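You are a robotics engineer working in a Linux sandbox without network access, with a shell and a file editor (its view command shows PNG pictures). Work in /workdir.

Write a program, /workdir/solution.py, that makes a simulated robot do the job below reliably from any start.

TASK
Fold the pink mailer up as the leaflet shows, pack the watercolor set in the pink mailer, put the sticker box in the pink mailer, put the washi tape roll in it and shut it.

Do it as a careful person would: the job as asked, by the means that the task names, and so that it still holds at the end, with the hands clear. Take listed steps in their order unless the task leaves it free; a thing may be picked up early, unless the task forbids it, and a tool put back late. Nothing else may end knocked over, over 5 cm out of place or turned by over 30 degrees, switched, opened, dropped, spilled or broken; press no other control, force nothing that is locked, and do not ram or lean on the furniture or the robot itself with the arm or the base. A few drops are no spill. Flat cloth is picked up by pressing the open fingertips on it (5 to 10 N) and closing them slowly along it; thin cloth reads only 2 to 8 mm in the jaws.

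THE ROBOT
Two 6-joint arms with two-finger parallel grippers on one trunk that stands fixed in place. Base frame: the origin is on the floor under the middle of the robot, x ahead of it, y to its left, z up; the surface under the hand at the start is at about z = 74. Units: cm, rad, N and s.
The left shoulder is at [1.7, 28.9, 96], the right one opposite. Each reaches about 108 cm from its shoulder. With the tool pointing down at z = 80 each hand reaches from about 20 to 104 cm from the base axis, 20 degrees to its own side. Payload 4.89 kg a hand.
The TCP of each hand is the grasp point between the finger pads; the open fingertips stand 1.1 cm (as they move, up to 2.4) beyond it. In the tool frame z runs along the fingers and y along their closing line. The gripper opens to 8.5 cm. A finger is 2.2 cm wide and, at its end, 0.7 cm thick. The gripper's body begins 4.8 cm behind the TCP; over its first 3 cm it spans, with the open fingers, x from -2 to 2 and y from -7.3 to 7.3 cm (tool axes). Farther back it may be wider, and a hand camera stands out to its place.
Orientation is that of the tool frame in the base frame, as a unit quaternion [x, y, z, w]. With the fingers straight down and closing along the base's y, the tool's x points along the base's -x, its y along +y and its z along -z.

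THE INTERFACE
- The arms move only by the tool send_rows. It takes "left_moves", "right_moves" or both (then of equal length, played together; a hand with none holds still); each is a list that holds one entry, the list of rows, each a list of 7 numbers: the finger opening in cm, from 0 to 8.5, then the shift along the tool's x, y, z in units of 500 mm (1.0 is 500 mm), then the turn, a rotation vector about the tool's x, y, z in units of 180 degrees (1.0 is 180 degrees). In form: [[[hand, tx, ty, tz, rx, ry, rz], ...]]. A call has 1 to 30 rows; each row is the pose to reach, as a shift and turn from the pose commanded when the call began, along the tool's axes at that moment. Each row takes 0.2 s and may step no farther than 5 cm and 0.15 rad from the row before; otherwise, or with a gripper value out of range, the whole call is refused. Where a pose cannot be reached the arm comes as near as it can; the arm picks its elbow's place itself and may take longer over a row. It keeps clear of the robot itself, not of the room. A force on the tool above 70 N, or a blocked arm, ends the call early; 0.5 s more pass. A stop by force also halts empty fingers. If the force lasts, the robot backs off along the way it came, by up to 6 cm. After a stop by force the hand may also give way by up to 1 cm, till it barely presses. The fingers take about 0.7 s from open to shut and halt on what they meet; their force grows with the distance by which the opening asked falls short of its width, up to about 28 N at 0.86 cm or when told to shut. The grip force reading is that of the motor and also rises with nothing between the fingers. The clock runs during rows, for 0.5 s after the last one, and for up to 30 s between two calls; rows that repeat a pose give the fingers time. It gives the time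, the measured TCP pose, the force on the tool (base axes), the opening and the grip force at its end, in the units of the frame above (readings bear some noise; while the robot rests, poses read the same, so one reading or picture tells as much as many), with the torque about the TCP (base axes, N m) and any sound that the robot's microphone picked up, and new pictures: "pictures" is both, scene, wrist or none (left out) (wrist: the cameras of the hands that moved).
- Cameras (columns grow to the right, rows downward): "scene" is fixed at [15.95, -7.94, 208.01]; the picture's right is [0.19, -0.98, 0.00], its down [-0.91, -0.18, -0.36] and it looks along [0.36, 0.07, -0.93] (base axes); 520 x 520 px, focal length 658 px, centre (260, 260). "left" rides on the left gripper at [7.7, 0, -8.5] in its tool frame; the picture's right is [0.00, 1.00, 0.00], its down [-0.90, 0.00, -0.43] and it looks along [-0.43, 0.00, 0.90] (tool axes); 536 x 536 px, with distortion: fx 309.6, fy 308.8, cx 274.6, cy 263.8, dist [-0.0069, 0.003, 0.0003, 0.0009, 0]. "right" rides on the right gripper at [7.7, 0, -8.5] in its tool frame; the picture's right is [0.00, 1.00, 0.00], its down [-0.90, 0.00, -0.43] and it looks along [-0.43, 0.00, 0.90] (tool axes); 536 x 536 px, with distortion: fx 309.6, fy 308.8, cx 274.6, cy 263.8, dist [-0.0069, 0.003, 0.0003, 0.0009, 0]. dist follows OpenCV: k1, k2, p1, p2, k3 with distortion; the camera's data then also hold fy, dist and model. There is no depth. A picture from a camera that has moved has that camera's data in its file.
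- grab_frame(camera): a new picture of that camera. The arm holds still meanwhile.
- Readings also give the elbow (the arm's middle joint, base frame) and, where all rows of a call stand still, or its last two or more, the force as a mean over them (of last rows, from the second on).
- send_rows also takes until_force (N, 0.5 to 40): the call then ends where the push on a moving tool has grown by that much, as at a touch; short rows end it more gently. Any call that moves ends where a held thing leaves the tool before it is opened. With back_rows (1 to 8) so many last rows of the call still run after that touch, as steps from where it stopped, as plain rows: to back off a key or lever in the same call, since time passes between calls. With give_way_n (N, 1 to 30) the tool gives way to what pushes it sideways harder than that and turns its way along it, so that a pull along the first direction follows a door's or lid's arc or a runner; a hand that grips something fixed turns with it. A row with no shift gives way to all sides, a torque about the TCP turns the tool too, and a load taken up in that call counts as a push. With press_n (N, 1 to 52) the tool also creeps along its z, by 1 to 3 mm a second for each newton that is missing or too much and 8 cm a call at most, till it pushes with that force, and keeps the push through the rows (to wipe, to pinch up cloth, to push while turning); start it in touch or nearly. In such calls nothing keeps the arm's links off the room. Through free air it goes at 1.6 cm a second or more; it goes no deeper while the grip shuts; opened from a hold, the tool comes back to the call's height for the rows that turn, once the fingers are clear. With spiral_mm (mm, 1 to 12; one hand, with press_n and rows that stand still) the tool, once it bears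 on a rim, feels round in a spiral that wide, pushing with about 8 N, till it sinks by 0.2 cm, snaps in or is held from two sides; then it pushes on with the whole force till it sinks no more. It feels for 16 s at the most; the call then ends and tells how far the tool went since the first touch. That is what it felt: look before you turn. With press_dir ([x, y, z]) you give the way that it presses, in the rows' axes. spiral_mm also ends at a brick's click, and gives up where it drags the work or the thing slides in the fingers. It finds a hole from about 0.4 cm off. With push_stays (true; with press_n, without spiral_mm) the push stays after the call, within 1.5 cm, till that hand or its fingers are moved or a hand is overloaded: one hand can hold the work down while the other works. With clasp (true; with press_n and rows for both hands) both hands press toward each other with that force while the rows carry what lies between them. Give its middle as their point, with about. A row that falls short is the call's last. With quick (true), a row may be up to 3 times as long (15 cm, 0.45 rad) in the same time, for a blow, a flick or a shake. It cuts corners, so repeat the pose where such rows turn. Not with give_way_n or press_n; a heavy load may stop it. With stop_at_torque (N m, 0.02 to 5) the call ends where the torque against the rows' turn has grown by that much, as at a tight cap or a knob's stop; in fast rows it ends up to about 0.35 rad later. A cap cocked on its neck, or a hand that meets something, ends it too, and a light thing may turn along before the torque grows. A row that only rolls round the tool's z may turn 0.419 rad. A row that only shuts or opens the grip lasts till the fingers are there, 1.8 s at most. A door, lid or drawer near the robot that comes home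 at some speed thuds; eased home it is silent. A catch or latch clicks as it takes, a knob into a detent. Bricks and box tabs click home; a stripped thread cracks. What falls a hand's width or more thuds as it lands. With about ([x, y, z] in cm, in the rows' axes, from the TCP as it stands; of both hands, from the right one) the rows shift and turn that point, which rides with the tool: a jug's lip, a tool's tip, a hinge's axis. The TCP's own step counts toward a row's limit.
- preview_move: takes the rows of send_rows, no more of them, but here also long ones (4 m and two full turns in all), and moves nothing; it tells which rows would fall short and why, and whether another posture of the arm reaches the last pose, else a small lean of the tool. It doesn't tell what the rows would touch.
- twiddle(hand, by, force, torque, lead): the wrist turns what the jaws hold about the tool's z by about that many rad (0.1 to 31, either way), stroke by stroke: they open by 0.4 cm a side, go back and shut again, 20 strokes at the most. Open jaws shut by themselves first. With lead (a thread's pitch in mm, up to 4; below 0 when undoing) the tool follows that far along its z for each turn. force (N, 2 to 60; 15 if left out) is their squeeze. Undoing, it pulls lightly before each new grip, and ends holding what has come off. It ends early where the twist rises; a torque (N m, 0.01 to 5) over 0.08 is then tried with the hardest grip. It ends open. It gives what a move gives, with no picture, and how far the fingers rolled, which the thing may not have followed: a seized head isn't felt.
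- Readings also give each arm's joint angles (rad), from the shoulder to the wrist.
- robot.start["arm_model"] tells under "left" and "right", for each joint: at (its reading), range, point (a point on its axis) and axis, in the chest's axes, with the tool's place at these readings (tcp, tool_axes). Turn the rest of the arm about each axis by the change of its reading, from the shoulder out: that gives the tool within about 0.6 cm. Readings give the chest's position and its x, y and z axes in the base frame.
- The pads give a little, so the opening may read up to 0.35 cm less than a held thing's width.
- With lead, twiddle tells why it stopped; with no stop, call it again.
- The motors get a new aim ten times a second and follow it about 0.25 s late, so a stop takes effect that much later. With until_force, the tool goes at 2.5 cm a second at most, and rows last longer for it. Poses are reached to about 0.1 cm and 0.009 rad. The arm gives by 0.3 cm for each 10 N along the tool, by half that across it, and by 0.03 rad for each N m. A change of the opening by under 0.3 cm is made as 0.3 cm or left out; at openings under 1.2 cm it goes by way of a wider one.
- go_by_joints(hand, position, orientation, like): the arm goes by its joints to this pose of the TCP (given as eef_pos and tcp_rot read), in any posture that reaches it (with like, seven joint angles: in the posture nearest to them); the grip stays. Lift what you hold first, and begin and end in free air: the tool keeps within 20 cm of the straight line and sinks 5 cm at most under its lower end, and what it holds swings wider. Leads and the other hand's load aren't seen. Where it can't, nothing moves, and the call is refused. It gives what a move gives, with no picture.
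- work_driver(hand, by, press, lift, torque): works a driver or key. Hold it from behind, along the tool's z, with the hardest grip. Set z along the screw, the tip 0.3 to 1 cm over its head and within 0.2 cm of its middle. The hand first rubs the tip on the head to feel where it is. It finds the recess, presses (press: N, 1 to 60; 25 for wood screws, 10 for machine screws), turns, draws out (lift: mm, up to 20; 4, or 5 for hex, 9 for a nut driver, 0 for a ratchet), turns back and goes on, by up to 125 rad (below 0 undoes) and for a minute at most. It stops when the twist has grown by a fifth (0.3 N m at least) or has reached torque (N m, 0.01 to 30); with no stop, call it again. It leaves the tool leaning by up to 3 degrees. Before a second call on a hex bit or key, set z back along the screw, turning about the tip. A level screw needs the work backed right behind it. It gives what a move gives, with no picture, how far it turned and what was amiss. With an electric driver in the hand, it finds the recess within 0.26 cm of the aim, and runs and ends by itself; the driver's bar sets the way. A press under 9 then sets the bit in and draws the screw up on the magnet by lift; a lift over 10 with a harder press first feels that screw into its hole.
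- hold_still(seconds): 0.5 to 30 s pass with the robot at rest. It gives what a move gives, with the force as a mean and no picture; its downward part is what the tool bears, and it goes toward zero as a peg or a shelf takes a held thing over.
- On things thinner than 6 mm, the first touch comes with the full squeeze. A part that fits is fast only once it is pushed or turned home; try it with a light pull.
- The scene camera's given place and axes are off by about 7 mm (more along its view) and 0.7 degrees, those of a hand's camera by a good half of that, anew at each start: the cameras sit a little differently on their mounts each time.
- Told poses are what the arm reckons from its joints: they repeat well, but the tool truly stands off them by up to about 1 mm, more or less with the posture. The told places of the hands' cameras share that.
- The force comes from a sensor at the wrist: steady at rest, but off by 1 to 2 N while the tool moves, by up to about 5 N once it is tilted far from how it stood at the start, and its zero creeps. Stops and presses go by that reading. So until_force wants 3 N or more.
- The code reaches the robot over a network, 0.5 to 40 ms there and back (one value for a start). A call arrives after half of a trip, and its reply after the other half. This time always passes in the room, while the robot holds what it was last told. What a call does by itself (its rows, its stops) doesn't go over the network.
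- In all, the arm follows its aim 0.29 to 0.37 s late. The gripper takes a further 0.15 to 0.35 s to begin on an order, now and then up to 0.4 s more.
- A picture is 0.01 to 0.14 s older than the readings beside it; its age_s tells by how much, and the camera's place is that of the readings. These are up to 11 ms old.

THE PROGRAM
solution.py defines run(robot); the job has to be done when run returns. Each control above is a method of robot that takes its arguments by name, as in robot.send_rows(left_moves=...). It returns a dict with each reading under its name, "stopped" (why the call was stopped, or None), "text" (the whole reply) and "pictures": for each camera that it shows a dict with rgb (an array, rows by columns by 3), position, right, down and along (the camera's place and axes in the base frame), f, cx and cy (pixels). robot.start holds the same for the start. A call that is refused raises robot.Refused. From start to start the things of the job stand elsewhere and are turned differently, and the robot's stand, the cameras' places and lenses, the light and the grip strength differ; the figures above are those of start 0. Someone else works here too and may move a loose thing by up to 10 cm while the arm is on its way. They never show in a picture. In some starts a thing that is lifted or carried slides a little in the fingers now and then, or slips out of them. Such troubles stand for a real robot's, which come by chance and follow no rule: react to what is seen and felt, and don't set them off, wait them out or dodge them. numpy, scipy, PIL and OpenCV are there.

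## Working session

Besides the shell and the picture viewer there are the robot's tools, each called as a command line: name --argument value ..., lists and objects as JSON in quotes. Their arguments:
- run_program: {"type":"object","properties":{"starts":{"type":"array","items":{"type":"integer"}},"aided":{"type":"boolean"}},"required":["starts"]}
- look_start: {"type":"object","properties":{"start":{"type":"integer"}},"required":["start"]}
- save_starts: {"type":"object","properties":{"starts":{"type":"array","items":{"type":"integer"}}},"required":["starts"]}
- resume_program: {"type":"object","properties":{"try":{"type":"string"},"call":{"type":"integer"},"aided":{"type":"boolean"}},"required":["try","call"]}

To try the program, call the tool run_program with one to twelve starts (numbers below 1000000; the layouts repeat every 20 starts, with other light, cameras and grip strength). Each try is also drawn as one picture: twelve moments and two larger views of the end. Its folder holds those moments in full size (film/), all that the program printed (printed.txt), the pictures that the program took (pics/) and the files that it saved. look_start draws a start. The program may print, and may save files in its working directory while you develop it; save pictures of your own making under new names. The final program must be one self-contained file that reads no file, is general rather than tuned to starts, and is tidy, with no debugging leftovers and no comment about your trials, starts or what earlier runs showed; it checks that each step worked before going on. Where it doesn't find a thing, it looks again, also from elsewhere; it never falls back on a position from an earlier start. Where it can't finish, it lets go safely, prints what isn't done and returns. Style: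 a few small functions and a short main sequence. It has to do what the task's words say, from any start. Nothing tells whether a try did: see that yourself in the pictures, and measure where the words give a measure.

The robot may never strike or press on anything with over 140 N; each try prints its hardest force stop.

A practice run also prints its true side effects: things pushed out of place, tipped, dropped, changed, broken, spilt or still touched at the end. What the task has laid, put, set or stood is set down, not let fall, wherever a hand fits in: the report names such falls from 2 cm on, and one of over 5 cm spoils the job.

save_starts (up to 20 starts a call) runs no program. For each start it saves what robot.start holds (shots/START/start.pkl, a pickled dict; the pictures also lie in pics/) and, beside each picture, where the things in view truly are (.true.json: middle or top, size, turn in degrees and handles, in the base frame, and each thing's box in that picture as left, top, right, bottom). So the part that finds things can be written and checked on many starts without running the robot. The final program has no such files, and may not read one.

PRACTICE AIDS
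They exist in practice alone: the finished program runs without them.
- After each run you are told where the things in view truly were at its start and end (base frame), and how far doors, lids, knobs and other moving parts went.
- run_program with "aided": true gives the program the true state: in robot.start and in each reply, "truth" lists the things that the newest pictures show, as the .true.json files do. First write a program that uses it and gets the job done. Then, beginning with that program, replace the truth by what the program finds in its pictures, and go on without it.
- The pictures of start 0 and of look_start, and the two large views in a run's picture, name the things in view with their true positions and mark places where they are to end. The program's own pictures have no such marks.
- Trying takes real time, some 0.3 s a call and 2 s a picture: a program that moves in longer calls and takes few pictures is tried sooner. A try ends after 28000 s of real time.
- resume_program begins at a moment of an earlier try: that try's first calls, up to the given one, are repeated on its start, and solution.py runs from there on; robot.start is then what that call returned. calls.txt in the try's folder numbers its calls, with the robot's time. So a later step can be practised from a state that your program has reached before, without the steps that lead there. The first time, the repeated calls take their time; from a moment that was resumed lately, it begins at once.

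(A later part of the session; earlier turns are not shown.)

```bash
cd /workdir/src; cat c_hands.py d_job.py e_goods.py
```

```text
# ---------------------------------------------------------------- hands

REACH = 88                        # level distance from the shoulder, for fingers that point down


def overhang(opening):
    """How far the fingertips stand beyond the TCP."""
    return np.interp(opening, [0, 2, 4, 6, 7.5, 8.5], [2.4, 2.35, 2.2, 1.85, 1.45, 1.1])


class Hand:
    """One gripper, led by its fingertips in a thing's frame, with X toward the hand's own side.

    A waypoint is any of a frame (a pose), a place, tool axes and an opening, alone or in a
    tuple; what it leaves out stays. A new frame alone thus carries the hand along with it.
    """

    def __init__(self, robot, side):
        self.robot, self.side, self.name = robot, side, HAND[side]
        self.shoulder = vec(*robot.start["arm_model"][self.name]["point"][0])
        self.reply, self.frame = robot.start, dict(x=0, y=0, yaw=FACING)
        self.opening, self.load, self.clicks = 8.5, None, 0
        self.feel()

    def feel(self):
        """Take the measured pose as the commanded one."""
        self.tcp = vec(*self.reply[self.name + "_eef_pos"])
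        self.axes = Rotation.from_quat(self.reply[self.name + "_tcp_rot"]).as_matrix()

    def basis(self, frame):
        return turn(Z, frame["yaw"]) * (self.side, 1, 1), placed(np.zeros(3), frame)

    def pose(self):
        """The fingertips' place and the tool's axes in the present frame."""
        basis, origin = self.basis(self.frame)
        tip = self.tcp + self.axes[:, 2] * overhang(self.opening)
        return (tip - origin) @ basis, basis.T @ self.axes * (1, self.side, 1)

    def by(self, shift):
        return self.pose()[0] + shift

    def fingers(self):
        """The face that the fingers turn to the hand's camera."""
        half, end = self.opening / 2 + 1.4, overhang(self.opening) + 0.3
        return self.tcp + vec([1.1, -half, -4], [1.1, -half, end], [1.1, half, end], [1.1, half, -4]) @ self.axes.T

    def excess(self, frame, place):
        """The level way from a place back toward the shoulder, and how far it is beyond easy reach."""
        basis, origin = self.basis(frame)
        back = ((self.shoulder - origin) @ basis - place) * (1, 1, 0)
        return unit(back), max(np.linalg.norm(back) - np.interp(place[2], [8, 30], [REACH, REACH - 6]), 0)

    def targets(self, waypoints):
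        """Waypoints as fingertips, tool axes and opening in the base frame, each with its frame."""
        parts = {"frame": self.frame, 0: self.opening, 1: self.pose()[0], 2: self.pose()[1]}
        for waypoint in waypoints:
            for part in waypoint if isinstance(waypoint, tuple) else [waypoint]:
                parts["frame" if isinstance(part, dict) else np.ndim(part)] = part
            basis, origin = self.basis(parts["frame"])
            yield origin + basis @ parts[1], basis @ parts[2] * (1, self.side, 1), parts[0], parts["frame"]

    def row(self, tcp, axes, opening):
        twist = Rotation.from_matrix(self.axes.T @ axes).as_rotvec() / np.pi
        return np.r_[opening, (tcp - self.tcp) @ self.axes / 50, twist].tolist()

    def go(self, *waypoints, **options):
        return move({self: waypoints}, **options)

    def grip(self, opening):
        """Move the fingers alone."""
        self.go((self.by(self.pose()[1][:, 2] * (overhang(opening) - overhang(self.opening))), opening))

    def press(self, force, opening=None):
        """Press down, and keep pressing until the next move."""
        still = [() if opening is None else opening] * 6
        self.go(*still, press_n=force, press_dir=(-self.axes[2]).tolist(), push_stays=True)


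def plan_rows(hands, targets, step):
    """Even rows through the targets, as (number of the target, one TCP pose for each hand)."""
    starts = [(hand.tcp + hand.axes[:, 2] * overhang(hand.opening), hand.axes, hand.opening) for hand in hands]
    for number, ends in enumerate(targets):
        legs = [(a, b, Rotation.from_matrix(a[1].T @ b[1]).as_rotvec()) for a, b in zip(starts, ends)]
        count = max(max(np.linalg.norm(b[0] - a[0]) / step, np.linalg.norm(twist) / 0.14) for a, b, twist in legs)
        for share in np.linspace(0, 1, int(count) + 2)[1:]:
            poses = []
            for a, b, twist in legs:
                axes = a[1] @ Rotation.from_rotvec(share * twist).as_matrix()
                beyond = overhang(a[2]) + share * (overhang(b[2]) - overhang(a[2]))
                poses.append((a[0] + share * (b[0] - a[0]) - beyond * axes[:, 2], axes, b[2]))
            yield number, poses
        starts = ends


def send(hands, rows, options):
    """Send one call's rows; gives the reason for a stop, if any, and how many rows were done."""
    moves = {hand.name + "_moves": [[hand.row(*poses[i]) for poses in rows]] for i, hand in enumerate(hands)}
    reply = hands[0].robot.send_rows(**moves, **options)
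    stop, short = reply["stopped"] or "", "out of reach" in reply["text"]
    last = re.search(r"row (\d+)", stop)
    last = min(int(last[1]), len(rows)) if last else len(rows)
    hands[0].clicks += str(reply.get("heard")).count("click")
    for hand, pose in zip(hands, rows[last - 1]):
        hand.reply, (hand.tcp, hand.axes, hand.opening) = reply, pose
        if stop or short or "press_n" in options:
            hand.feel()
        if short and np.linalg.norm(hand.tcp - pose[0]) > 1.5:
            stop = f"a pose is out of the {hand.name} hand's reach"
    return stop, last - bool(stop)


def move(plans, step=3.6, settle=False, **options):
    """Lead hands through their waypoints together; gives whether a guarded move met something."""
    hands = list(plans)
    count = max(map(len, plans.values())) + 2 * settle
    targets = list(zip(*[hand.targets([*plans[hand], *[()] * count][:count]) for hand in hands]))
    for hand, target in zip(hands, targets[-1]):
        hand.frame = target[3]
    while targets:
        rows = list(plan_rows(hands, targets, step))
        stop, done = send(hands, [poses for _, poses in rows[:30]], options)
        if "as much as was asked" in stop:
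            return True
        if "held thing" in stop and hands[0].load:
            good, hands[0].load = hands[0].load, None
            raise Trouble(f"the {good.name} slipped from the fingers")
        if stop and "held thing" not in stop:
            raise Trouble(stop)
        targets = targets[rows[done][0]:] if done < len(rows) else []
    if settle:
        for hand in hands:
            hand.feel()
    return False

# ---------------------------------------------------------------- looking

REST = vec(25, 0, 24)             # beside the mailer and above all else
LOOKOUT = vec(5, 7, 29)           # puts the hand's camera over the mailer's base
MIDDLE = vec(0, 6, 0)             # of the flat blank


def squared(pose):
    """A frame at a pose's place, with its back pointing away from the robot."""
    return dict(x=pose["x"], y=pose["y"], yaw=FACING)


def shifted(pose, x, y, z=0):
    """A frame at a place given in a pose's own frame."""
    spot = placed(vec(x, y, 0), pose)
    return dict(x=spot[0], y=spot[1], z=z, yaw=pose["yaw"])


def offset(pose, frame):
    """A pose's place in another frame."""
    return (placed(np.zeros(3), pose) - placed(np.zeros(3), frame)) @ turn(Z, frame["yaw"])


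class Job:
    """The hands, the cameras, and what they have told about the table and the things on it."""

    def __init__(self, robot):
        self.robot = robot
        self.hands = {side: Hand(robot, side) for side in HAND}
        self.cameras = {name: Camera(picture) for name, picture in robot.start["pictures"].items()}
        self.mailer = None                    # its place and its creases' angles
        self.goods = {}                       # good -> pose
        self.edge = None                      # x of the table's front edge
        self.bare = np.zeros(MAP.shape[:2], bool)

    def view(self, hand=None):
        """A new picture from a hand's camera, or from the one over the scene."""
        name = hand.name if hand else "scene"
        picture = self.robot.grab_frame(camera=name)["pictures"][name]
        return View(self.cameras[name], picture, [hand.fingers()] if hand else [])

    def look(self, hand, frame, place, axes=DOWN, opening=0):
        """A picture from a hand's camera, taken as near to a place as the hand gets."""
        back, excess = hand.excess(frame, place)
        hand.go((frame, place + excess * back, axes, opening), settle=True)
        return self.view(hand)

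    def rest(self, *hands):
        """Bring hands to their places beside the mailer, and let them work in its frame from there."""
        frame, plans = squared(self.mailer), {}
        for hand in hands or self.hands.values():
            back, excess = hand.excess(frame, REST)
            plans[hand] = [(frame, REST + excess * back, DOWN, 0)]
        move(plans, settle=True)
        for hand in self.hands.values():
            hand.frame = self.mailer


def survey(job):
    """Look over the table from several sides; this also calibrates the cameras on the blank."""
    views = [View(job.cameras[name], picture) for name, picture in job.robot.start["pictures"].items()]
    job.mailer = job.mailer or search_mailer(views, {})
    frame, views = squared(shifted(job.mailer, *MIDDLE)), []
    job.rest()
    for hand in job.hands.values():
        views.append(job.look(hand, frame, vec(28, -2, 30)))
        views.append(job.look(hand, frame, vec(8, -6, 22), pointing(-Z, heading(-10))))
        views.append(job.look(hand, frame, vec(0, -6, 24), pointing(-Z, heading(190))))
        job.rest(hand)
    views.append(job.view())
    job.mailer = search_mailer(views, {})
    job.mailer, agreeing = fit(views, "pink", mailer_faces, job.mailer, calibrate=True)
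    if agreeing < 300 or max(mismatch(view, job.mailer) for view in views) > 25:
        job.mailer = search_mailer(views[-2:], {})
        raise Trouble("the flat mailer is not clearly seen")
    job.edge = table_edge(views, frame["y"])
    for view in views:
        job.bare |= view.map(view.masks["wood"] | view.masks["pink"])
    for good in GOODS:
        job.goods[good] = find_good(views, good) or search_table(job, good)
        job.bare |= grown(mapped(good.faces(job.goods[good])), 2 / CELL)


def search_table(job, good):
    """Look all over the table for a good."""
    job.rest()
    pose = find_good([job.view()], good)
    for place in (vec(28, 8, 30), LOOKOUT, vec(45, 8, 30), vec(28, 25, 30)):
        for hand in job.hands.values():
            if not pose:
                pose = find_good([job.look(hand, squared(job.mailer), place)], good)
                job.rest(hand)
    if not pose:
        raise Trouble(f"the {good.name} is not to be found")
    return pose


def see_mailer(job, *creases):
    """Find the mailer anew from above, with the angles of some of its creases; gives the view."""
    for side, allowed in ((RIGHT, 15), (LEFT, 20), (RIGHT, 30)):
        view = job.look(job.hands[side], squared(job.mailer), LOOKOUT)
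        pose, agreeing = fit_mailer(view, job.mailer, creases)
        if agreeing > 30 and mismatch(view, pose) < allowed:
            job.mailer = pose
            job.rest(job.hands[side])
            return view
        job.rest()
        if "back" in job.mailer:
            job.mailer = search_mailer([view], job.mailer, job.mailer["yaw"] + np.arange(-60, 61, 5))
        else:                                 # the flat blank may have spun any way round
            job.mailer = search_mailer([view, job.view()], job.mailer)
        job.rest()
    raise Trouble("the mailer is not clearly seen")


def back_off(job):
    """Set down what is held, let go of the mailer and draw the hands back."""
    for hand in job.hands.values():
        if hand.load:
            set_down(hand, hand.tcp[2] - TABLE - 2)
        hand.feel()
        hand.grip(max(hand.opening, 3) if hand.opening else 0)
        hand.go(hand.by(-6 * hand.pose()[1][:, 2]), settle=True)
        hand.go(hand.by(max(REST[2] - hand.pose()[0][2], 0) * Z))
    job.rest()


def attempt(job, step, *details):
    """Do a step, and back off after trouble; gives whether it went well."""
    try:
        step(job, *details)
    except Trouble as trouble:
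        print("trouble:", trouble)
        back_off(job)
        return False
    return True


def persist(job, step, *details):
    """Do a step; after trouble, look and do it again."""
    for _ in range(TRIES):
        if attempt(job, step, *details):
            return
        if job.goods:
            see_mailer(job)
    raise Trouble("a step kept failing")

# ---------------------------------------------------------------- handling the goods

FLOOR, RIM = 0.25, 6.6            # heights of the mailer's floor and of its walls
HOVER, OVER_GOODS, OVER_RIM = 0.8, 2.3, 8.0                   # heights at which a good is carried


def hand_for(job, good):
    return job.hands[LEFT if job.goods[good]["y"] > job.mailer["y"] else RIGHT]


def pick(job, hand, good):
    """Close in on a good, looking again on the way, and lift it by its ends."""
    axes, width = leaning(-Y, good.lean, -Y), good.size[0]
    opening = min(width + 2, 8.5)
    hand.go((squared(job.goods[good]), vec(0, 0, REST[2]), DOWN, opening))
    for height in (16, 6, 6, 6):
        aim = job.goods[good]
        pose = find_good([job.look(hand, aim, vec(0, -1, height), axes, opening)], good) or \
            find_good([job.look(hand, aim, vec(3, 1, 20), axes, opening)], good)
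        if not pose:
            job.goods[good] = search_table(job, good)
            raise Trouble(f"the {good.name} was not where it had been")
        job.goods[good] = pose | dict(yaw=aim["yaw"] + wrap(pose["yaw"] - aim["yaw"], 180))
        if height < 10 and np.linalg.norm(offset(pose, aim)) < 1:
            break
    depth = 0.35 + standoff(axes, Z)[2] + overhang(width) - overhang(opening)
    hand.go((job.goods[good], vec(0, 0, 3)))
    if hand.go(vec(0, 0, depth), step=0.5, until_force=5):
        raise Trouble(f"the fingers met something beside the {good.name}")
    hand.grip(width - 0.35)
    hand.load = good
    hand.go(hand.frame | dict(z=OVER_GOODS), step=1.5)
    check_load(job, hand)


def check_load(job, hand):
    """See how the good sits in the fingers, and lead it by that from now on; gives the view."""
    hand.go((), settle=True)
    view, good = job.view(hand), hand.load
    pose, agreeing = fit([view], good.colour, good.faces, hand.frame)
    if agreeing < 0.3 * good.girth or np.linalg.norm(offset(pose, hand.frame)) > 1.8:
        raise Trouble(f"the {good.name} is not well in the hand")
    hand.frame = pose
    return view


def set_down(hand, height):
    """Lower the held good by about a height, until it stands, and let go."""
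    if height <= HOVER or not hand.go(hand.by((HOVER - height) * Z), step=0.5, until_force=4):
        hand.go(hand.by(-2 * HOVER * Z), step=0.15, until_force=3)
    good, hand.load = hand.load, None
    hand.grip(good.size[0] + 0.45)
    hand.go(hand.by(-9 * hand.pose()[1][:, 2]), settle=True)


def cruising_height(job, good, start, end):
    """Low over bare table, higher where something else may be in the way."""
    lane = mapped([placed(np.zeros(3), start) + np.outer([0, 1], offset(end, start | dict(yaw=0)))])
    blocked = grown(lane, good.radius / CELL) & ~job.bare & (MAP[..., 0] > job.edge + 1)
    return OVER_RIM if blocked.sum() * CELL ** 2 > 2 else OVER_GOODS


def carry(job, hand, end):
    """Take the held good across the table to above a place."""
    height = cruising_height(job, hand.load, hand.frame, end)
    hand.go(hand.frame | dict(z=height), end | dict(z=height), step=2.5)


def parking_spot(job, good, area):
    """The bare spot nearest to a good that is outside an area and in its hand's reach, or None."""
    others = [face for other in GOODS if other is not good for face in other.faces(job.goods[other])]
    taken = grown(area, (good.radius + 1) / CELL) | \
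        grown(~job.bare | mapped(others) | (MAP[..., 0] < job.edge), (good.size[0] / 2 + 3.8) / CELL)
    hand = hand_for(job, good)
    own_side = hand.side * (job.mailer["y"] - MAP[..., 1]) > 10
    spots = MAP[~taken & own_side & (np.linalg.norm((MAP - hand.shoulder)[..., :2], axis=-1) < REACH)]
    if len(spots):
        x, y, _ = spots[np.linalg.norm(spots - placed(np.zeros(3), job.goods[good]), axis=1).argmin()]
        return dict(x=x, y=y, z=0, yaw=FACING)


def park(job, good, area):
    """Move a good out of an area."""
    hand, spot = hand_for(job, good), parking_spot(job, good, area)
    if not spot:
        raise Trouble(f"there is no room for the {good.name}")
    pick(job, hand, good)
    carry(job, hand, spot)
    job.goods[good] = spot
    set_down(hand, hand.frame["z"])
    hand.go(hand.by(14 * Z))
    job.rest(hand)


def bring(job, hand, place):
    """Carry the held good to the mailer's side, and over the wall to above a place in it."""
    x, y, _ = offset(hand.frame, job.mailer)
    if abs(x) < 22:
        carry(job, hand, shifted(job.mailer, 22 * hand.side, y) | dict(yaw=hand.frame["yaw"]))
    carry(job, hand, shifted(job.mailer, 22 * hand.side, -1))
    beside = shifted(job.mailer, (10.5 + hand.load.radius) * hand.side, -1, OVER_GOODS)
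    hand.go(beside, beside | dict(z=OVER_RIM), shifted(job.mailer, *place, OVER_RIM), step=2.5)


def put_in(job, hand, good):
    """Lower a good into the mailer, move it back to leave the front free for the flap, and set it down."""
    entry = good.place - (0, 0.7)
    pick(job, hand, good)
    bring(job, hand, entry)
    view = check_load(job, hand)
    job.mailer = fit([view], "pink", mailer_faces, job.mailer)[0]
    tilted = turn(Y, good.tilt * hand.side) @ hand.pose()[1]
    way_in = (shifted(job.mailer, *entry, OVER_RIM), tilted), shifted(job.mailer, *entry, FLOOR + HOVER)
    if mismatch(view, job.mailer) < 15 and not hand.go(*way_in, step=0.5, until_force=5):
        hand.go(shifted(job.mailer, *good.place, FLOOR + HOVER), step=0.5)
    elif hand.tcp[2] > TABLE + 6:
        hand.go(hand.by(3 * Z), hand.by(24 * X + 3 * Z))
        raise Trouble("the way into the mailer is not as it was seen")
    set_down(hand, HOVER)
    hand.go((job.mailer, vec(18, -3, 20), DOWN))


def showing(view, mailer, good, right, height):
    """The area of a good's colour within a level window over the mailer's floor, from its left wall on."""
    window = placed(vec([-8, -5.5, height], [right, -5.5, height], [right, 5.5, height], [-8, 5.5, height]), mailer)
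    scale = view.scale(placed(2 * Z, mailer))
    return np.sum(view.draw([window]) & view.pure[good.colour]) / scale ** 2


def push_aside(job, good):
    """Push a good in the mailer into its right half, to make room for the next."""
    hand, y = job.hands[RIGHT], good.place[1]
    hand.go(vec(-4, y, 11), vec(-4, y, 4))
    hand.go(vec(-4, y, FLOOR + 0.4), step=0.5, until_force=5)
    if hand.pose()[0][2] < good.size[2]:
        hand.go(vec(-0.6, y, FLOOR + 0.4), step=0.7)
    hand.go(hand.by(1.5 * Z - 0.3 * X), hand.by(10 * Z), vec(18, -3, 20))
    if showing(see_mailer(job), job.mailer, good, 0, FLOOR + good.size[2]) > 2.5:
        raise Trouble(f"the {good.name} is still in the way")


def pack(job, good):
    """Put a good into the mailer until it is seen to lie there."""
    for _ in range(2 * TRIES):
        hand = hand_for(job, good)
        attempt(job, put_in, hand, good)
        job.rest(hand)
        view = see_mailer(job, "lid")
        if showing(view, job.mailer, good, 8, RIM) > 2.5:
            return
        job.goods[good] = find_good([view], good) or search_table(job, good)
    raise Trouble(f"the {good.name} does not get into the mailer")


def pack_washi(job):
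    """Make room beside the sticker box, as far as that goes, and pack the roll there."""
    for _ in range(TRIES):
        if attempt(job, push_aside, STICKERS):
            break
    pack(job, WASHI)
```

```bash
cd /workdir/src; cat f_place.py g_fold.py h_shut.py
```

```text
# ---------------------------------------------------------------- sliding the blank to the table's edge

INSET = 2.5                       # of the base's middle behind the edge, for folding
WORK_AREA = np.pad(mirrored([(24.5, -4), (24.5, 7), (20, 7), (20, 32)]), ((0, 0), (0, 1)))
NOTCH, MOUTH = vec(11.7, 12.95, 0), vec(12.5, 13.1, 0)        # between back ear and lid wing


def plan_stroke(pose, goal, edge):
    """The blank's poses along one stroke toward its goal, and whether it is taken back to front."""
    swing = wrap(goal["yaw"] - pose["yaw"])
    start, end = placed(MIDDLE, pose), placed(MIDDLE, goal)
    reverse = abs(swing) > 100
    if reverse:
        swing, end[0] = swing - 90 * np.sign(swing), edge + 16
    middles = np.linspace([*start[:2], pose["yaw"]], [*end[:2], pose["yaw"] + swing], 13)
    return [shifted(dict(x=x, y=y, yaw=yaw), *-MIDDLE) for x, y, yaw in middles], reverse


def swept_area(job, goal):
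    """The part of the table that sliding and folding need."""
    first = plan_stroke(job.mailer, goal, job.edge)[0]
    poses = first + plan_stroke(first[-1], goal, job.edge)[0]
    faces = [face for pose in poses for face in mailer_faces(pose)]
    return grown(mapped(faces + [placed(WORK_AREA, goal)]), 1.5 / CELL)


def in_the_way(job, area):
    return [good for good in GOODS if (mapped(good.faces(job.goods[good])) & area).any()]


def choose_goal(job):
    """The place at the table's edge that is least in the way of other things."""
    def cost(goal):
        area = swept_area(job, goal)
        blocked = area & ~job.bare & (MAP[..., 0] > job.edge + 1)
        parking = sum(10 if parking_spot(job, good, area) else 1000 for good in in_the_way(job, area))
        return blocked.sum() * CELL ** 2 + parking + abs(goal["y"])

    return min((dict(x=job.edge + INSET, y=y, yaw=FACING) for y in range(-6, 7, 2)), key=cost)


def stroke(job, path, reverse):
    """Stand a finger in each notch of the blank and lead it along a path."""
    def finger(hand, pose, place, height=0.0):
        frame = pose | dict(yaw=pose["yaw"] + 180 * reverse)
        place = place * (1, -1 if reverse else 1, 1) + height * Z
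        back, excess = hand.excess(frame, place)
        axes = leaning(back, min(excess / 0.43, 25), -Y)
        return frame, place + standoff(axes, Z), axes

    def both(*stations, **options):
        move({hand: [finger(hand, *station) for station in stations] for hand in job.hands.values()}, **options)

    both((path[0], MOUTH, 14), settle=True)
    views = [job.view(hand) for hand in job.hands.values()]
    pose, agreeing = fit(views, "pink", mailer_faces, path[0])
    job.mailer = pose
    if agreeing > 30 and np.linalg.norm(offset(pose, path[0])) < 0.7:
        both((pose, MOUTH, 0.5))
        both(*[(pose, MOUTH, 0.2)] * 4, press_n=4)
        both(*[(pose, NOTCH) for pose in (pose, *path[1:])], press_n=4, step=0.25)    # a fast finger may jam
        both((path[-1], MOUTH), (path[-1], MOUTH, 14))
        job.mailer = path[-1]
    job.rest()


def slide_to_edge(job):
    """Clear the way and slide the blank till its front wall hangs over the table's edge."""
    goal = choose_goal(job)
    for _ in range(4 * TRIES):
        see_mailer(job)
        across, along, _ = offset(job.mailer, goal)
        if abs(across) < 1.5 and abs(along) < 0.4 and abs(wrap(job.mailer["yaw"] - FACING)) < 1.5:
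            return
        area = swept_area(job, goal)
        blocking = in_the_way(job, area)
        for good in blocking:
            persist(job, park, good, area)
        if not blocking:
            attempt(job, stroke, *plan_stroke(job.mailer, goal, job.edge))
    raise Trouble("the blank does not come to the table's edge")

# ---------------------------------------------------------------- folding the tray

def hold_down(hand, place=vec(2.5, -0.4, 0), axes=leaning(X, 22, X)):
    """Pin the base to the table with the shut fingers."""
    hand.go((place + 12 * Z - 3 * axes[:, 2], axes), place + 0.6 * Z + standoff(axes, Z))
    hand.press(30)


def let_up(hand):
    hand.go(hand.by(2 * Z), hand.by(13 * Z), settle=True)


def raise_back(job, hand, helper):
    """Tip the blank over the table's edge, get under the lid and bend the back wall over."""
    def behind(angle, radius, x=4.5):
        axes = hooking(np.interp(angle, (12, 50), (8, 30)))
        normal = vec(0, sin(angle), -cos(angle))
        return vec(x, 5.65 + radius * cos(angle), 0.1 + radius * sin(angle)) + standoff(axes, normal), axes

    move({helper: [vec(3, -10, 8), vec(3, -10, 0.8)],
          hand: [(vec(15, 25.5, 10), hooking(8)), vec(12, 25.3, 2.6)]})
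    helper.go(vec(3, -10, -1.2), step=0.4)
    hand.go(vec(4.5, 24.4, 2.6), step=1.5)
    helper.go(vec(3, -10, 1), step=0.6)
    hold_down(helper, vec(2, -0.4, 0), leaning(-Y, 40, -Y))
    hand.go(*[behind(angle, 18.8) for angle in np.linspace(12, 85, 16)], behind(85, 12, 5.5), behind(83, 5.2), step=2)
    hand.go(*[behind(angle, 5.2) for angle in np.linspace(90, 162, 9)], step=1.2)
    job.robot.hold_still(seconds=10)
    hand.go(*[behind(angle, 4.8, 5) for angle in np.linspace(130, 70, 5)], vec(20, 13, 7), vec(24, 0, 14))
    helper.go(helper.by(vec(0, -2, 5)), vec(12, -4, 14), settle=True)


def hooking(toward):
    """Tool axes with the fingers lying low, as they reach behind the back wall."""
    return leaning(heading(toward), 65, heading(toward - 90))


def raise_front(job, hand, helper):
    """Hook the overhanging front wall from below and bend it over."""
    axes = leaning(-Y, 35, X)

    def before(angle, radius, beyond=0.0):
        edge = vec(5, -5.65 - radius * cos(angle), 0.1 + radius * sin(angle))
        return edge + 0.75 * np.cross(axes[:, 2], X) + beyond * axes[:, 2]

    under = before(0, 6.45, 2.2)
    hold_down(helper, vec(4, 2.3, 0), leaning(X, 22, -Y))
    hand.go((vec(6, -8, 10), axes), under + vec(0, -1.8, 4), under + vec(0, -1.6, -0.7), under - Z)
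    hand.go(under + 1.5 * Z, *[before(angle, 6.45, 2.2) for angle in (25, 35, 45, 55)], before(70, 4.5),
            before(80, 4.8), *[before(angle, 5) for angle in np.linspace(90, 151, 7)], step=1.1)
    job.robot.hold_still(seconds=10)
    hand.go(*[before(angle, 5) for angle in np.linspace(130, 70, 4)], vec(6, -10, 10))
    let_up(helper)


def turn_ears(job, hand, helper):
    """Sweep the front ear and the back ear of one side inward."""
    hold_down(helper)
    for end in (-1, 1):
        flip = vec(1, end, 1)
        axes = leaning(heading(-30) * flip, 50, heading(-90 - 30 * end))

        def outside(angle, radius):
            place = vec(8.5 + radius * cos(angle), 5.75 - radius * sin(angle), 1.3)
            return place * flip + standoff(axes, vec(sin(angle), cos(angle), 0) * flip)

        if end < 0:
            hand.go(vec(8, -7, 11), (vec(10, -10, 9), axes), vec(14, -10, 2), vec(12.5, -8.6, 2))
        else:
            hand.go(vec(17, 3, 7), (vec(17.5, 10, 3), axes), vec(15, 10, 2), vec(12.5, 8.6, 2))
        hand.go(*[outside(angle, 3.6) for angle in np.linspace(0, 90, 7)],
                *[outside(angle, 3.7) for angle in np.linspace(100, 163, 6)], step=1.1)
        job.robot.hold_still(seconds=4)
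        hand.go(*[outside(angle, 3.8) for angle in np.linspace(150, 80, 4)], vec(12, 2 * end, 8))
    let_up(helper)


def push_back_wall(hand):
    hand.go(vec(17, 3, 9), (vec(17, 11, 4), hooking(30)), vec(5, 10, 3.5))
    hand.go(vec(5, 5.65, 3.5) + standoff(hooking(30), Y), (), (), step=0.6)
    return vec(5, 10, 3.5), vec(17, 11, 4), (vec(17, 6, 10), leaning(X, 20, -Y))


def push_front_wall(hand):
    hand.go((vec(11, -9.5, 10), DOWN), vec(5, -9.5, 3))
    hand.go(vec(5, -6.7, 3), (), (), step=0.6)
    return vec(5, -9.5, 3), vec(11, -9.5, 10)


def roll_over(hand):
    """Lift the side panel by its overhanging end, bend it over the ears and take the wall between the jaws."""
    axes = leaning(X, 45, -Y)
    along, face = vec(sin(45), 0, cos(45)), vec(-cos(45), 0, sin(45))

    def at(angle, y, radius=13.4):
        return vec(8.83 + radius * cos(angle), y, radius * sin(angle))

    def hooked(angle, y):
        return at(angle, y) - 2.4 * along - 0.9 * face

    def astride(inner, z, opening=5.5):
        return vec(inner + opening / 2, 0, z), DOWN, opening

    under = hooked(0, -5) - 0.8 * Z
    hand.go((vec(15, 1, 10), leaning(X, 20, -Y)), (under + vec(2.4, 0, 8.8), axes), under + 2.4 * X, under)
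    hand.go(hooked(15, -5), hooked(20, -3), hooked(30, -1), hooked(45, 0),
            *[at(angle, 0, 11.2) - 0.7 * face for angle in (55, 65, 75, 88)], step=1.2)
    hand.go(astride(9.6, 11.2, 0), *[astride(9.8, 11.2, opening) for opening in (2, 4, 5.5)], astride(8.5, 11.1),
            astride(6.5, 10.1), astride(5.2, 8.6), astride(4.7, 7.1), step=1)
    hand.go(astride(4.7, 3.2), step=0.7)
    hand.go(astride(4.3, 3.2, 5), astride(5.1, 3.2, 4), astride(6.1, 3.2, 3), astride(7.1, 3.2, 2),
            astride(7.65, 3.2, 1.4), step=0.5)
    hand.go((vec(8.4, 2.3, 2), leaning(-Y, 30, -Y)), step=1)


def knead(hand, helper):
    """Pinch the tabs over their slots, bear on the wall and ease the grip; gives whether both clicked home."""
    for force, opening in ((5, 0), (25, 0), (25, 1.5)):
        hand.press(force, opening)
    return hand.clicks + helper.clicks >= 2


def lock_side(job, hand, helper):
    """Roll one side wall over its ears and work its tabs into their slots."""
    hold_down(helper)
    for push in (push_back_wall, push_front_wall):
        hand.go(*push(hand))
    roll_over(hand)
    locked = knead(hand, helper)
    let_up(helper)
    for push in (push_back_wall, push_front_wall) * 2:
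        if not locked:
            way_out = push(helper)
            locked = knead(hand, helper)
            helper.go(*way_out)
    hand.grip(3)
    hand.go((vec(8.5, -2, 14), DOWN), settle=True)
    if not locked:
        raise Trouble("the tabs do not click home")


def fold(job, action, side, angles, slack=20, felt=False):
    """Make a fold with one hand while the other helps, until it is seen (and, if asked, felt) to stay."""
    for _ in range(TRIES):
        went_well = attempt(job, action, job.hands[side], job.hands[-side])
        job.rest()
        job.mailer = job.mailer | angles
        see_mailer(job, *angles)
        if (went_well or not felt) and all(job.mailer[crease] > angle - slack for crease, angle in angles.items()):
            return
    raise Trouble("a fold does not stay")


def draw_in(job):
    """Take the tray by its wall and slide it back from the table's edge."""
    hand = job.hands[RIGHT]
    goal = dict(x=max(job.edge + 8, 54), y=job.mailer["y"], yaw=FACING)
    hand.go((vec(8.5, 0, 12), 3), vec(8.5, 0, 4.5))
    hand.grip(0.5)
    hand.go(goal, step=2)
    hand.grip(3)
    hand.go(vec(8.5, 0, 14))
    job.mailer = job.mailer | goal
    job.rest()
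    see_mailer(job, "lid")
    if job.mailer["x"] < goal["x"] - 2:
        raise Trouble("the tray did not follow the hand")


def fold_tray(job):
    persist(job, survey)
    persist(job, slide_to_edge)
    fold(job, raise_back, RIGHT, {"back": 82, "lid": -14})
    fold(job, raise_front, RIGHT, {"front": 88})
    for side in (RIGHT, LEFT):
        fold(job, turn_ears, side, {("front ear", side): 90, ("back ear", side): 90, "back": 78, "front": 82}, 30)
    job.mailer = job.mailer | {(ear, side): 90 for ear in ("front ear", "back ear") for side in HAND}
    for side, front in ((LEFT, 91), (RIGHT, 93.5)):     # the wall seems to lean in, as its cut edge is not pink
        job.hands[LEFT].clicks = job.hands[RIGHT].clicks = 0
        job.mailer = job.mailer | {"front": front, ("top", side): 90, ("inner", side): 90}
        fold(job, lock_side, side, {("outer", side): 90, "back": 88}, 12, felt=True)
        job.mailer = job.mailer | {("outer", side): 90}
    persist(job, draw_in)

# ---------------------------------------------------------------- shutting the lid

HINGE = vec(0, 5.75, RIM)         # of the lid
UPRIGHT = 80                      # the lid's slope while it is held


def slope(angle):
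    """A direction that rises from the mailer's back (0) over upright (90) to its front (180)."""
    return vec(0, cos(angle), sin(angle))


def on_lid(distance):
    return HINGE + distance * slope(UPRIGHT) + 2.5 * X


def clamp_lid(hand, depth=10.3, opening=0):
    """Take the standing flap between the jaws from above."""
    hand.go((vec(14, 4, 26), pointing(-slope(UPRIGHT), X), 7), on_lid(20), on_lid(11.1))
    hand.go((on_lid(depth), opening), (), (), (), step=0.3)


def steady(hand):
    """Hold the tray down by the top of its side wall."""
    hand.go((vec(12, -1, 12), leaning(X, 25, X)), vec(9.45, -1, 7.2))
    hand.press(15)


def turn_wing(job, hand, helper):
    """Sweep one wing of the lid inward while the other hand holds the lid."""
    up, inward = slope(UPRIGHT), slope(UPRIGHT + 90)
    axes = pointing(-(sin(50) * X + cos(50) * up + 0.17 * inward), inward)

    def behind(angle, radius=3.8):
        place = HINGE + 6.2 * up + 7.69 * X + radius * (cos(angle) * X + sin(angle) * inward)
        return place + standoff(axes, sin(angle) * X - cos(angle) * inward)

    clamp_lid(helper)
    hand.go((behind(0) + 7 * X + 7 * up, axes), behind(0) + 7 * X - 2.5 * inward, behind(0) - 2.5 * inward)
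    hand.go(*[behind(angle) for angle in (*np.linspace(0, 90, 7), *np.linspace(100, 155, 5))], step=1.2)
    job.robot.hold_still(seconds=4)
    hand.go(*[behind(angle, 4.2) for angle in np.linspace(140, 70, 4)], behind(70) + 6 * X + 2 * up)
    helper.grip(4)
    helper.go(on_lid(20), vec(20, 6, 26))


def bend_flap(job, hand, helper):
    """Hold the flap loosely at its crease and turn it over toward the front."""
    def gripping(lid, flap, distance=1.6):
        axes = pointing(-slope(lid + flap) - 0.4 * flap / 128 * X, X)       # keeps the wrist off the tray
        return HINGE + 11 * slope(lid) + distance * slope(lid + flap) + 2.5 * X, axes

    steady(helper)
    clamp_lid(hand, 12.6, 0.7)
    hand.go(*[gripping(*angles) for angles in (*np.linspace((UPRIGHT, 0), (55, 70), 6),
                                               *np.linspace((55, 70), (45, 128), 5))])
    job.robot.hold_still(seconds=8)
    hand.go(*[gripping(*angles) for angles in np.linspace((45, 128), (65, 70), 4)])
    hand.grip(3)
    hand.go(gripping(65, 70, 9), vec(18, 2, 26))
    let_up(helper)


def tuck_in(job, hand, helper):
    """Lead the lid down with one finger while the other tucks the flap behind the front wall."""
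    def astride(lid, radius, tool):
        return HINGE + radius * slope(lid) + 2.15 * slope(tool - 90) + 2 * X, pointing(-slope(tool), X), 4.3

    arc = [(55, 12.3, 88), (66, 12.3, 87), (77, 12.3, 87), (88, 12.3, 86), (99, 12.3, 86), (110, 12.3, 85),
           (120, 12.3, 88), (130, 12.3, 92), (140, 12.2, 96), (150, 11.4, 105), (158, 10.7, 113),
           (166, 10.2, 120), (171, 10.2, 120), (176, 10.2, 120)]
    steady(helper)
    hand.go(astride(90, 21, 100), astride(65, 18, 95), astride(*arc[0]))
    hand.go(*[astride(*station) for station in arc], step=1.5)
    hand.go((vec(2, -3.5, 7.3), pointing(-Z, X), 5), step=0.6)
    hand.go(vec(2, -3.5, 13))
    hand.grip(0)
    hand.go(vec(2, -3.8, 7.5), step=1)
    hand.press(15)
    hand.press(15)
    if hand.pose()[0][2] > RIM + 0.2:
        raise Trouble("the lid does not go down")
    for each in (hand, helper):
        let_up(each)


def shut(job):
    for side in (RIGHT, LEFT):
        fold(job, turn_wing, side, {("wing", side): 88, "lid": -12})
    fold(job, bend_flap, RIGHT, {"flap": 63, "lid": -19})
    job.mailer = job.mailer | {"front": 90}
    fold(job, tuck_in, RIGHT, {"lid": 90, "flap": 90}, 15, felt=True)


# ---------------------------------------------------------------- the job

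def run(robot):
    job = Job(robot)
    steps = {"folding the mailer up": lambda: fold_tray(job),
             "packing the watercolor set": lambda: pack(job, WATERCOLOR),
             "packing the sticker box": lambda: pack(job, STICKERS),
             "packing the washi tape roll": lambda: pack_washi(job),
             "shutting the mailer": lambda: shut(job)}
    for number, step in enumerate(steps.values()):
        try:
            step()
        except (Trouble, robot.Refused) as trouble:
            print(f"Gave up, as {trouble}. Not done:", ", ".join(list(steps)[number:]))
            with suppress(Trouble, robot.Refused):
                back_off(job)
            return
```

```bash
cd /workdir/dev; cat build.py ov.py mkstate.py cl.py off.py tr.py sub.py; cat t2.txt
```

```text
#!/usr/bin/env python3
"""build.py [final | dev [extra.py] | resume RUN CALL 'code']"""
import sys,glob,pickle,base64,zlib
s=''.join(open(f).read() for f in sorted(glob.glob('/workdir/src/?_*.py'))); a=sys.argv[1:]
if a[0]!='final': s+=open('/workdir/dev/ov.py').read()
if a[0]=='dev' and len(a)>1: s+=a[1]+'\n'
if a[0]=='resume':
    st=pickle.load(open(glob.glob(f'/workdir/runs/{a[1]}*/states.pkl')[0],'rb'))[int(a[2])]
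    s+='BLOB=%r\ndef MAIN(robot):\n    N[0]=%d; job=resumed(robot,BLOB)\n'%(base64.b64encode(zlib.compress(pickle.dumps(st))),int(a[2])+1)+''.join('    '+l+'\n' for l in a[3].split('\n'))
open('/workdir/solution.py','w').write(s); compile(s,'solution.py','exec'); print(len(s.split('\n')),'lines')

# ---- dev overlay
import pickle,base64,zlib,time as _time,sys as _sys
np.set_printoptions(precision=1,suppress=True,linewidth=200)
TRACE=[]; REAL={}; T={}; LOG=[]; STATES={}; N=[0]; NOW=[0.0]; J=[None]; VERBOSE=False
class Spy:
    def __init__(s,r): s._r=r; s.start=r.start; s.Refused=r.Refused; s._note(r.start)
    def _note(s,o):
        NOW[0]=o.get('time',NOW[0])
        for t in o.get('truth') or []: T[t['name'].replace('pink mailer ','')]=t
        if o.get('heard') and (VERBOSE or o['heard']!='click, click'): print('   heard',o['heard'],'call',N[0],where())
        if o.get('stopped') and 'as much as' not in o['stopped'] and (VERBOSE or 'held thing' not in o['stopped']): print('   stop',o['stopped'][:110],'call',N[0],where())
        if 'out of reach' in o.get('text',''): print('   short',[l[:170] for l in o['text'].split('\n') if 'out of reach' in l],where())
        return o
    def __getattr__(s,k):
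        def f(**a):
            N[0]+=1; t0=_time.time(); o=s._note(getattr(s._r,k)(**a)); REAL[k]=REAL.get(k,0)+_time.time()-t0
            if k!='grab_frame' and J[0]: TRACE.append(dict(call=N[0],where=where(),t=NOW[0],frames={h.name:h.frame for h in J[0].hands.values()},stop=o.get('stopped'),args={x:y for x,y in a.items() if 'moves' not in x},who=[x[0] for x in a if 'moves' in x],**{x:y for x,y in o.items() if x.startswith(('left','right'))}))
            if k=='grab_frame':
                p=o['pictures'][a['camera']]; LOG.append(dict(call=N[0],cam=a['camera'],where=where(),truth={t['name'].replace('pink mailer ',''):t for t in o.get('truth') or []},
                    mailer=J[0] and J[0].mailer,fingers=J[0] and {h.name:h.fingers() for h in J[0].hands.values()},frames=J[0] and {h.name:h.frame for h in J[0].hands.values()},cams=J[0] and {n:(c.wood,c.error) for n,c in J[0].cameras.items()}))
            return o
        return f
def where():
    f=_sys._getframe(); L=[]
    while f:
        if f.f_code.co_name not in('where','f','_note','send','move','go','view','look','persist','<lambda>','run','_run','w','press','grip','both','<listcomp>','attempt') and 'Hand' in f.f_globals: L.append(f.f_code.co_name)
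        f=f.f_back
    return '<'.join(L[:2])
NAMES={'back':'back wall','front':'front wall','lid':'lid','flap':'tuck flap'}
for _s,_n in HAND.items(): NAMES.update({('back ear',_s):_n+' back ear',('front ear',_s):_n+' front ear',('outer',_s):_n+' outer wall',('top',_s):_n+' wall top',('inner',_s):_n+' inner wall',('wing',_s):_n+' lid wing'})
def short(n): return ''.join(w[0] for w in n.split()) if n!='lid' else n
def err(p,name,per=360):
    t=T.get(name)
    if not t or not p: return '?'
    return '(%.2f %.2f %.1f)'%(p['x']-t['centre'][0],p['y']-t['centre'][1],wrap(p['yaw']-t['yaw'],per))
def angles(job,cre=None):
    return ' '.join('%s=%.0f/%.0f'%(short(n),job.mailer.get(k,0),T[n]['now']) for k,n in NAMES.items() if n in T and ((cre and k in cre) or abs(job.mailer.get(k,0)-T[n]['now'])>6))
def dump():
    pickle.dump(TRACE,open('trace.pkl','wb'))
    pickle.dump(LOG,open('log.pkl','wb')); pickle.dump(STATES,open('states.pkl','wb'))
def checkpoint(job):
    STATES[N[0]]=dict(mailer=job.mailer,goods={g.name:p for g,p in job.goods.items()},edge=job.edge,bare=job.bare.copy(),cams={n:(c.wood,c.error) for n,c in job.cameras.items()})
def after(name,fn):
    g=globals(); old=g[name]
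    def w(*a,**k):
        r=old(*a,**k); fn(r,*a); return r
    w.__name__=name; g[name]=w
def _mm(v,job,*cre):
    checkpoint(job); m=job.mailer
    t=T.get('pink mailer'); big=t and (np.hypot(m['x']-t['centre'][0],m['y']-t['centre'][1])>0.25 or abs(wrap(m['yaw']-t['yaw']))>1.2); mm=mismatch(v,m)
    s='%d t%.0f %s [%.1f %.1f %.0f]%s%s %s'%(N[0],NOW[0],LOG[-1]['where'].split('<')[-1][:5],m['x'],m['y'],m['yaw'],err(m,'pink mailer')*bool(big),' mm%.0f'%mm*bool(mm>9),angles(job,cre))
    open('full.txt','a').write(s+'\n')
    if VERBOSE: print(s)
after('see_mailer',_mm)
def _sv(r,job):
    checkpoint(job); print('%3d survey edge %.2f'%(N[0],job.edge),err(job.mailer,'pink mailer'),*[err(p,g.name,1 if g.round else 180) for g,p in job.goods.items()])
after('survey',_sv)
after('choose_goal',lambda r,job:print('    goal y',r['y'],[g.name[:5] for g in in_the_way(job,swept_area(job,r))]))
def _cl(r,job,hand):
    t=T.get(hand.load.name); g=hand.load
    if t and (VERBOSE or np.hypot(hand.frame['x']-t['centre'][0],hand.frame['y']-t['centre'][1])>0.2 or t['tilt']>3): print('    load',g.name[:5],err(hand.frame,g.name,1 if g.round else 180),'dz %.2f tilt %s w %.2f f %.0f'%(hand.frame['z']+TABLE+g.size[2]/2-t['centre'][2],t['tilt'],hand.reply[hand.name+'_grip_width'],hand.reply[hand.name+'_grasp_force']))
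after('check_load',_cl)
def _pk(r,job,g):
    checkpoint(job); m=T.get('pink mailer')
    for g,t in [(g,T.get(g.name)) for g in (GOODS if g is WASHI else [g])]: print('    packed',g.name[:5],offset(dict(x=t['centre'][0],y=t['centre'][1],z=t['centre'][2]-TABLE,yaw=0),dict(x=m['centre'][0],y=m['centre'][1],yaw=m['yaw'])),'yaw %.0f'%wrap(t['yaw']-m['yaw'],180),'tilt',t['tilt'])
after('pack',_pk)
_Job=Job.__init__
def _init(s,r): _Job(s,r); J[0]=s
Job.__init__=_init
def resumed(robot,blob):
    st=pickle.loads(zlib.decompress(base64.b64decode(blob))); job=Job.__new__(Job); J[0]=job
    job.robot=robot; job.mailer=st['mailer']; job.edge=st['edge']; job.bare=st['bare']; job.goods={g:st['goods'][g.name] for g in GOODS}
    robot.start=dict(robot.start); robot.start.setdefault('arm_model',{n:{'point':[[6,-42*s,0]]} for s,n in HAND.items()})
    o=robot._r.hold_still(seconds=0.5); robot.start.update({k:v for k,v in o.items() if k.startswith(('left','right'))})
    job.hands={s:Hand(robot,s) for s in HAND}; job.cameras={}
    for h in job.hands.values(): h.opening=0; h.frame=job.mailer
    for n,(w,e) in st['cams'].items(): c=job.cameras[n]=Camera.__new__(Camera); c.wood,c.error=w,e
    return job
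_run=run
def run(robot):
    t0=_time.time()
    try: MAIN(Spy(robot))
    finally: dump(); print('end t%.0f calls %d real %.0f'%(NOW[0],N[0],_time.time()-t0),_time.strftime('%H:%M',_time.gmtime(t0)))
MAIN=_run
"""mkstate.py RUN CALL 'mailer dict': offline survey of an unaided run -> states.pkl"""
exec(open('off.py').read())
run,call=sys.argv[1],int(sys.argv[2]); R='/workdir/runs/'+run+'/pics/'
F=sorted(glob.glob(R+'*.png')); P={os.path.basename(f)[:-4]:pic(f) for f in F[:10]}
C={n:Camera(P['000_'+n]) for n in ('left','right','scene')}
V=[View(C[k[4:]],p) for k,p in list(P.items())[3:10]]
m=search_mailer(V,{}); m,a=fit(V,'pink',mailer_faces,m,calibrate=True); edge=table_edge(V,shifted(m,*MIDDLE)['y'])
bare=np.zeros(MAP.shape[:2],bool); goods={}
for v in V: bare|=v.map(v.masks['wood']|v.masks['pink'])
for g in GOODS: goods[g.name]=find_good(V,g); bare|=grown(mapped(g.faces(goods[g.name])),2/CELL)
f='/workdir/runs/'+run+'/states.pkl'; S=pickle.load(open(f,'rb')) if os.path.exists(f) else {}
S[call]=dict(mailer=eval(sys.argv[3]),goods=goods,edge=edge,bare=bare,cams={n:(c.wood,c.error) for n,c in C.items()}); pickle.dump(S,open(f,'wb')); print(edge,goods)
exec(open('off.py').read())
S=pickle.load(open('/workdir/runs/045_start100/states.pkl','rb'))[1]; C=cams(S); R='/workdir/runs/045_start100/pics/'
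g=WATERCOLOR; ims=[]
for f,z in (('219_left',2.3),('223_left',8)):
    v=View(C['left'],pic(R+f+'.png')); P=list(patches(v,g,z)); 
    for p in P:
        q,a=fit([v],g.colour,g.faces,p); print(f,{k:round(float(x),2) for k,x in q.items()},a,0.3*g.girth)
        q,a=fit([v],g.colour,g.faces,p,['z']); print('  z',{k:round(float(x),2) for k,x in q.items()},a)
    ims.append(show(v,g.faces(q) if P else []))
mont(ims,2,536)
"""offline helpers: load(run) -> list of log entries with .view"""
import glob,json,pickle,time,sys,os
exec(compile(''.join(open(f).read() for f in sorted(glob.glob('/workdir/src/?_*.py'))),'prog','exec'))
np.set_printoptions(precision=2,suppress=True,linewidth=200)
def pic(f):
    p=json.load(open(f[:-4]+'.json')); p={k:np.array(v) if isinstance(v,list) else v for k,v in p.items()}; p['rgb']=cv2.imread(f)[:,:,::-1]; return p
def load(run):
    d=glob.glob(f'/workdir/runs/{run:03d}*' if isinstance(run,int) else f'/workdir/runs/{run}')[0]; L=pickle.load(open(d+'/log.pkl','rb')); F=[f for f in sorted(glob.glob(d+'/pics/*.png'),key=lambda f:int(os.path.basename(f).split('_')[0]))]
    F=F[len(F)-len(L):]
    for e,f in zip(L,F): assert f.endswith(e['cam']+'.png'),(f,e['cam']); e['file']=f
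    return L
def cams(e):
    C={}
    for n,(w,er) in e['cams'].items(): c=C[n]=Camera.__new__(Camera); c.wood,c.error=w,er
    return C
def view(e,C=None): return View((C or cams(e))[e['cam']],pic(e['file']),[e['fingers'][e['cam']]] if e['cam'] in e.get('fingers',{}) else [])
NAMES={'back':'back wall','front':'front wall','lid':'lid','flap':'tuck flap'}
for _s,_n in HAND.items(): NAMES.update({('back ear',_s):_n+' back ear',('front ear',_s):_n+' front ear',('outer',_s):_n+' outer wall',('top',_s):_n+' wall top',('inner',_s):_n+' inner wall',('wing',_s):_n+' lid wing'})
def true(e,name='pink mailer'):
    t=e['truth'].get(name)
    if not t: return None
    p=dict(x=t['centre'][0],y=t['centre'][1],yaw=t['yaw'])
    if name=='pink mailer': p|={k:e['truth'][n]['now'] if n in e['truth'] else (e['mailer'] or {}).get(k,0) for k,n in NAMES.items()}
    return p
def d(p,q,per=360): return '(%.2f %.2f %.1f)'%(p['x']-q['x'],p['y']-q['y'],wrap(p['yaw']-q['yaw'],per)) if p and q else '?'
def show(v,faces=(),masks=True):
    im=np.ascontiguousarray(np.asarray(v.picture['rgb'])[:,:,::-1]).copy()
    if masks:
        im[~v.masks['known']]//=2
        for k,c in (('ground',(0,140,0)),('pink',(255,0,255)),('blue',(255,0,0)),('yellow',(0,255,255)),('teal',(255,255,0))): im[v.masks[k]]=0.65*im[v.masks[k]]+0.35*np.array(c)
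    for f in faces: cv2.polylines(im,[np.round(v.project(f)*16).astype(np.int32)],True,(255,255,255),1,cv2.LINE_AA,4)
    return im
def mont(ims,n=3,sz=500,out='/workdir/v/m.png'):
    L=[cv2.resize(i,(sz,sz),interpolation=cv2.INTER_AREA) for i in ims]
    while len(L)%n: L.append(L[0]*0)
    cv2.imwrite(out,np.vstack([np.hstack(L[i:i+n]) for i in range(0,len(L),n)]))
def state(run,call=None):
    S=pickle.load(open(f'/workdir/runs/{run}/states.pkl','rb')); st=S[call or min(S)]
    job=Job.__new__(Job); job.mailer=st['mailer']; job.edge=st['edge']; job.bare=st['bare']; job.goods={g:st['goods'][g.name] for g in GOODS}
    class H: pass
    job.hands={}
    for s in HAND: h=job.hands[s]=H(); h.side=s; h.shoulder=vec(6,-42*s,0)
    return job
"""tr.py RUN from to: tip pose (frame coords), force per call"""
import sys,pickle,numpy as np,glob
exec(compile(''.join(open(f).read() for f in sorted(glob.glob('/workdir/src/[ac]_*.py'))),'prog','exec'))
np.set_printoptions(precision=1,suppress=True,linewidth=200)
T=pickle.load(open(glob.glob(f'/workdir/runs/{sys.argv[1]}/trace.pkl')[0],'rb'))
def line(e,n):
    fr=e['frames'][n]; R=Rotation.from_quat(e[n+'_tcp_rot']).as_matrix(); w=e[n+'_grip_width']; B=turn(Z,fr['yaw'])
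    tip=(vec(*e[n+'_eef_pos'])+R[:,2]*overhang(w)-placed(np.zeros(3),fr))@B
    return '%s tip%s F%s w%.1f/%.0f'%(n[0],tip,np.round(vec(*e[n+'_force'])@B).astype(int),w,e[n+'_grasp_force'])
if __name__=='__main__':
  for e in T:
    if int(sys.argv[2])<=e['call']<=int(sys.argv[3]):
        print(e['call'],'%.0f'%e['t'],e['where'].split('<')[0],*[line(e,n) for n in ('left','right') if n[0] in e['who'] or len(sys.argv)>4],' '.join('%s=%s'%(k[:7],v) for k,v in e['args'].items() if k in('press_n','until_force','seconds')),(e['stop'] or '')[:60])
def sub(f,*pairs):
    f='/workdir/src/'+f if '/' not in f else f
    s=open(f).read()
    for a,b in pairs:
        assert s.count(a)==1,(f,a,s.count(a))
        s=s.replace(a,b)
    open(f,'w').write(s)
def MAIN(robot):
    _run(robot)
    print('final',*['%s=%.0f'%(short(n),T[n]['now']) for n in NAMES.values() if n in T and abs(T[n]['now']-90)>3 or n=='lid'])
```

```bash
cd /workdir; ls runs | tail -40; cat runs/045_start117/printed.txt; tail -75 runs/045_start117/calls.txt | cut -c1-160
```

```text
041_start43
041_start46
041_start48
041_start51
041_start55
041_start56
041_start57
041_start60
041_start61
041_start64
041_start67
041_start73
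042_start35
042_start55
043_start115
043_start135
043_start15
043_start155
043_start175
043_start195
043_start215
043_start235
043_start35
043_start55
043_start75
043_start95
045_start100
045_start101
045_start103
045_start105
045_start106
045_start109
045_start112
045_start117
045_start119
045_start126
045_start255
045_start275
046_start126
047_start126
trouble: the watercolor set slipped from the fingers
trouble: the fingers met something beside the watercolor set
trouble: the fingers met something beside the watercolor set
trouble: the fingers met something beside the watercolor set
trouble: the fingers met something beside the watercolor set
trouble: the fingers met something beside the watercolor set
Gave up, as the watercolor set does not get into the mailer. Not done: packing the watercolor set, packing the sticker box, packing the washi tape roll, shutting the mailer
195 449.7 s grab_frame
196 450.5 s send_rows
197 451.7 s send_rows
198 452.5 s send_rows
199 453.9 s send_rows
200 455.5 s send_rows
201 456.3 s send_rows
202 457.7 s send_rows
203 458.5 s send_rows
204 460.1 s send_rows
205 461.3 s send_rows
206 463.7 s send_rows
207 463.7 s grab_frame
208 466.7 s send_rows
209 468.1 s send_rows
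210 469.7 s send_rows
211 469.8 s grab_frame
212 471.5 s send_rows
213 471.5 s grab_frame
214 472.4 s send_rows
215 473.5 s send_rows
216 474.3 s send_rows
217 475.7 s send_rows
218 477.3 s send_rows
219 478.1 s send_rows
220 479.5 s send_rows
221 480.3 s send_rows
222 482.5 s send_rows
223 483.7 s send_rows
224 486.1 s send_rows
225 486.1 s grab_frame
226 489.0 s send_rows
227 491.1 s send_rows
228 492.8 s send_rows
229 492.8 s grab_frame
230 494.5 s send_rows
231 494.5 s grab_frame
232 495.4 s send_rows
233 496.5 s send_rows
234 497.3 s send_rows
235 498.7 s send_rows
236 500.4 s send_rows
237 501.2 s send_rows
238 502.6 s send_rows
239 503.4 s send_rows
240 505.0 s send_rows
241 506.2 s send_rows
242 508.6 s send_rows
243 508.7 s grab_frame
244 511.6 s send_rows
245 512.9 s send_rows
246 514.5 s send_rows
247 514.5 s grab_frame
248 516.2 s send_rows
249 516.2 s grab_frame
250 517.0 s send_rows
251 518.2 s send_rows
252 519.0 s send_rows
253 520.4 s send_rows
254 522.0 s send_rows
255 522.8 s send_rows
256 524.2 s send_rows
257 525.0 s send_rows
258 526.6 s send_rows
259 527.8 s send_rows
260 530.2 s send_rows
261 530.2 s grab_frame
262 533.2 s send_rows
263 534.1 s send_rows
264 535.5 s send_rows
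265 536.3 s send_rows
266 537.1 s send_rows
267 538.5 s send_rows
268 539.3 s send_rows
269 540.7 s send_rows
```

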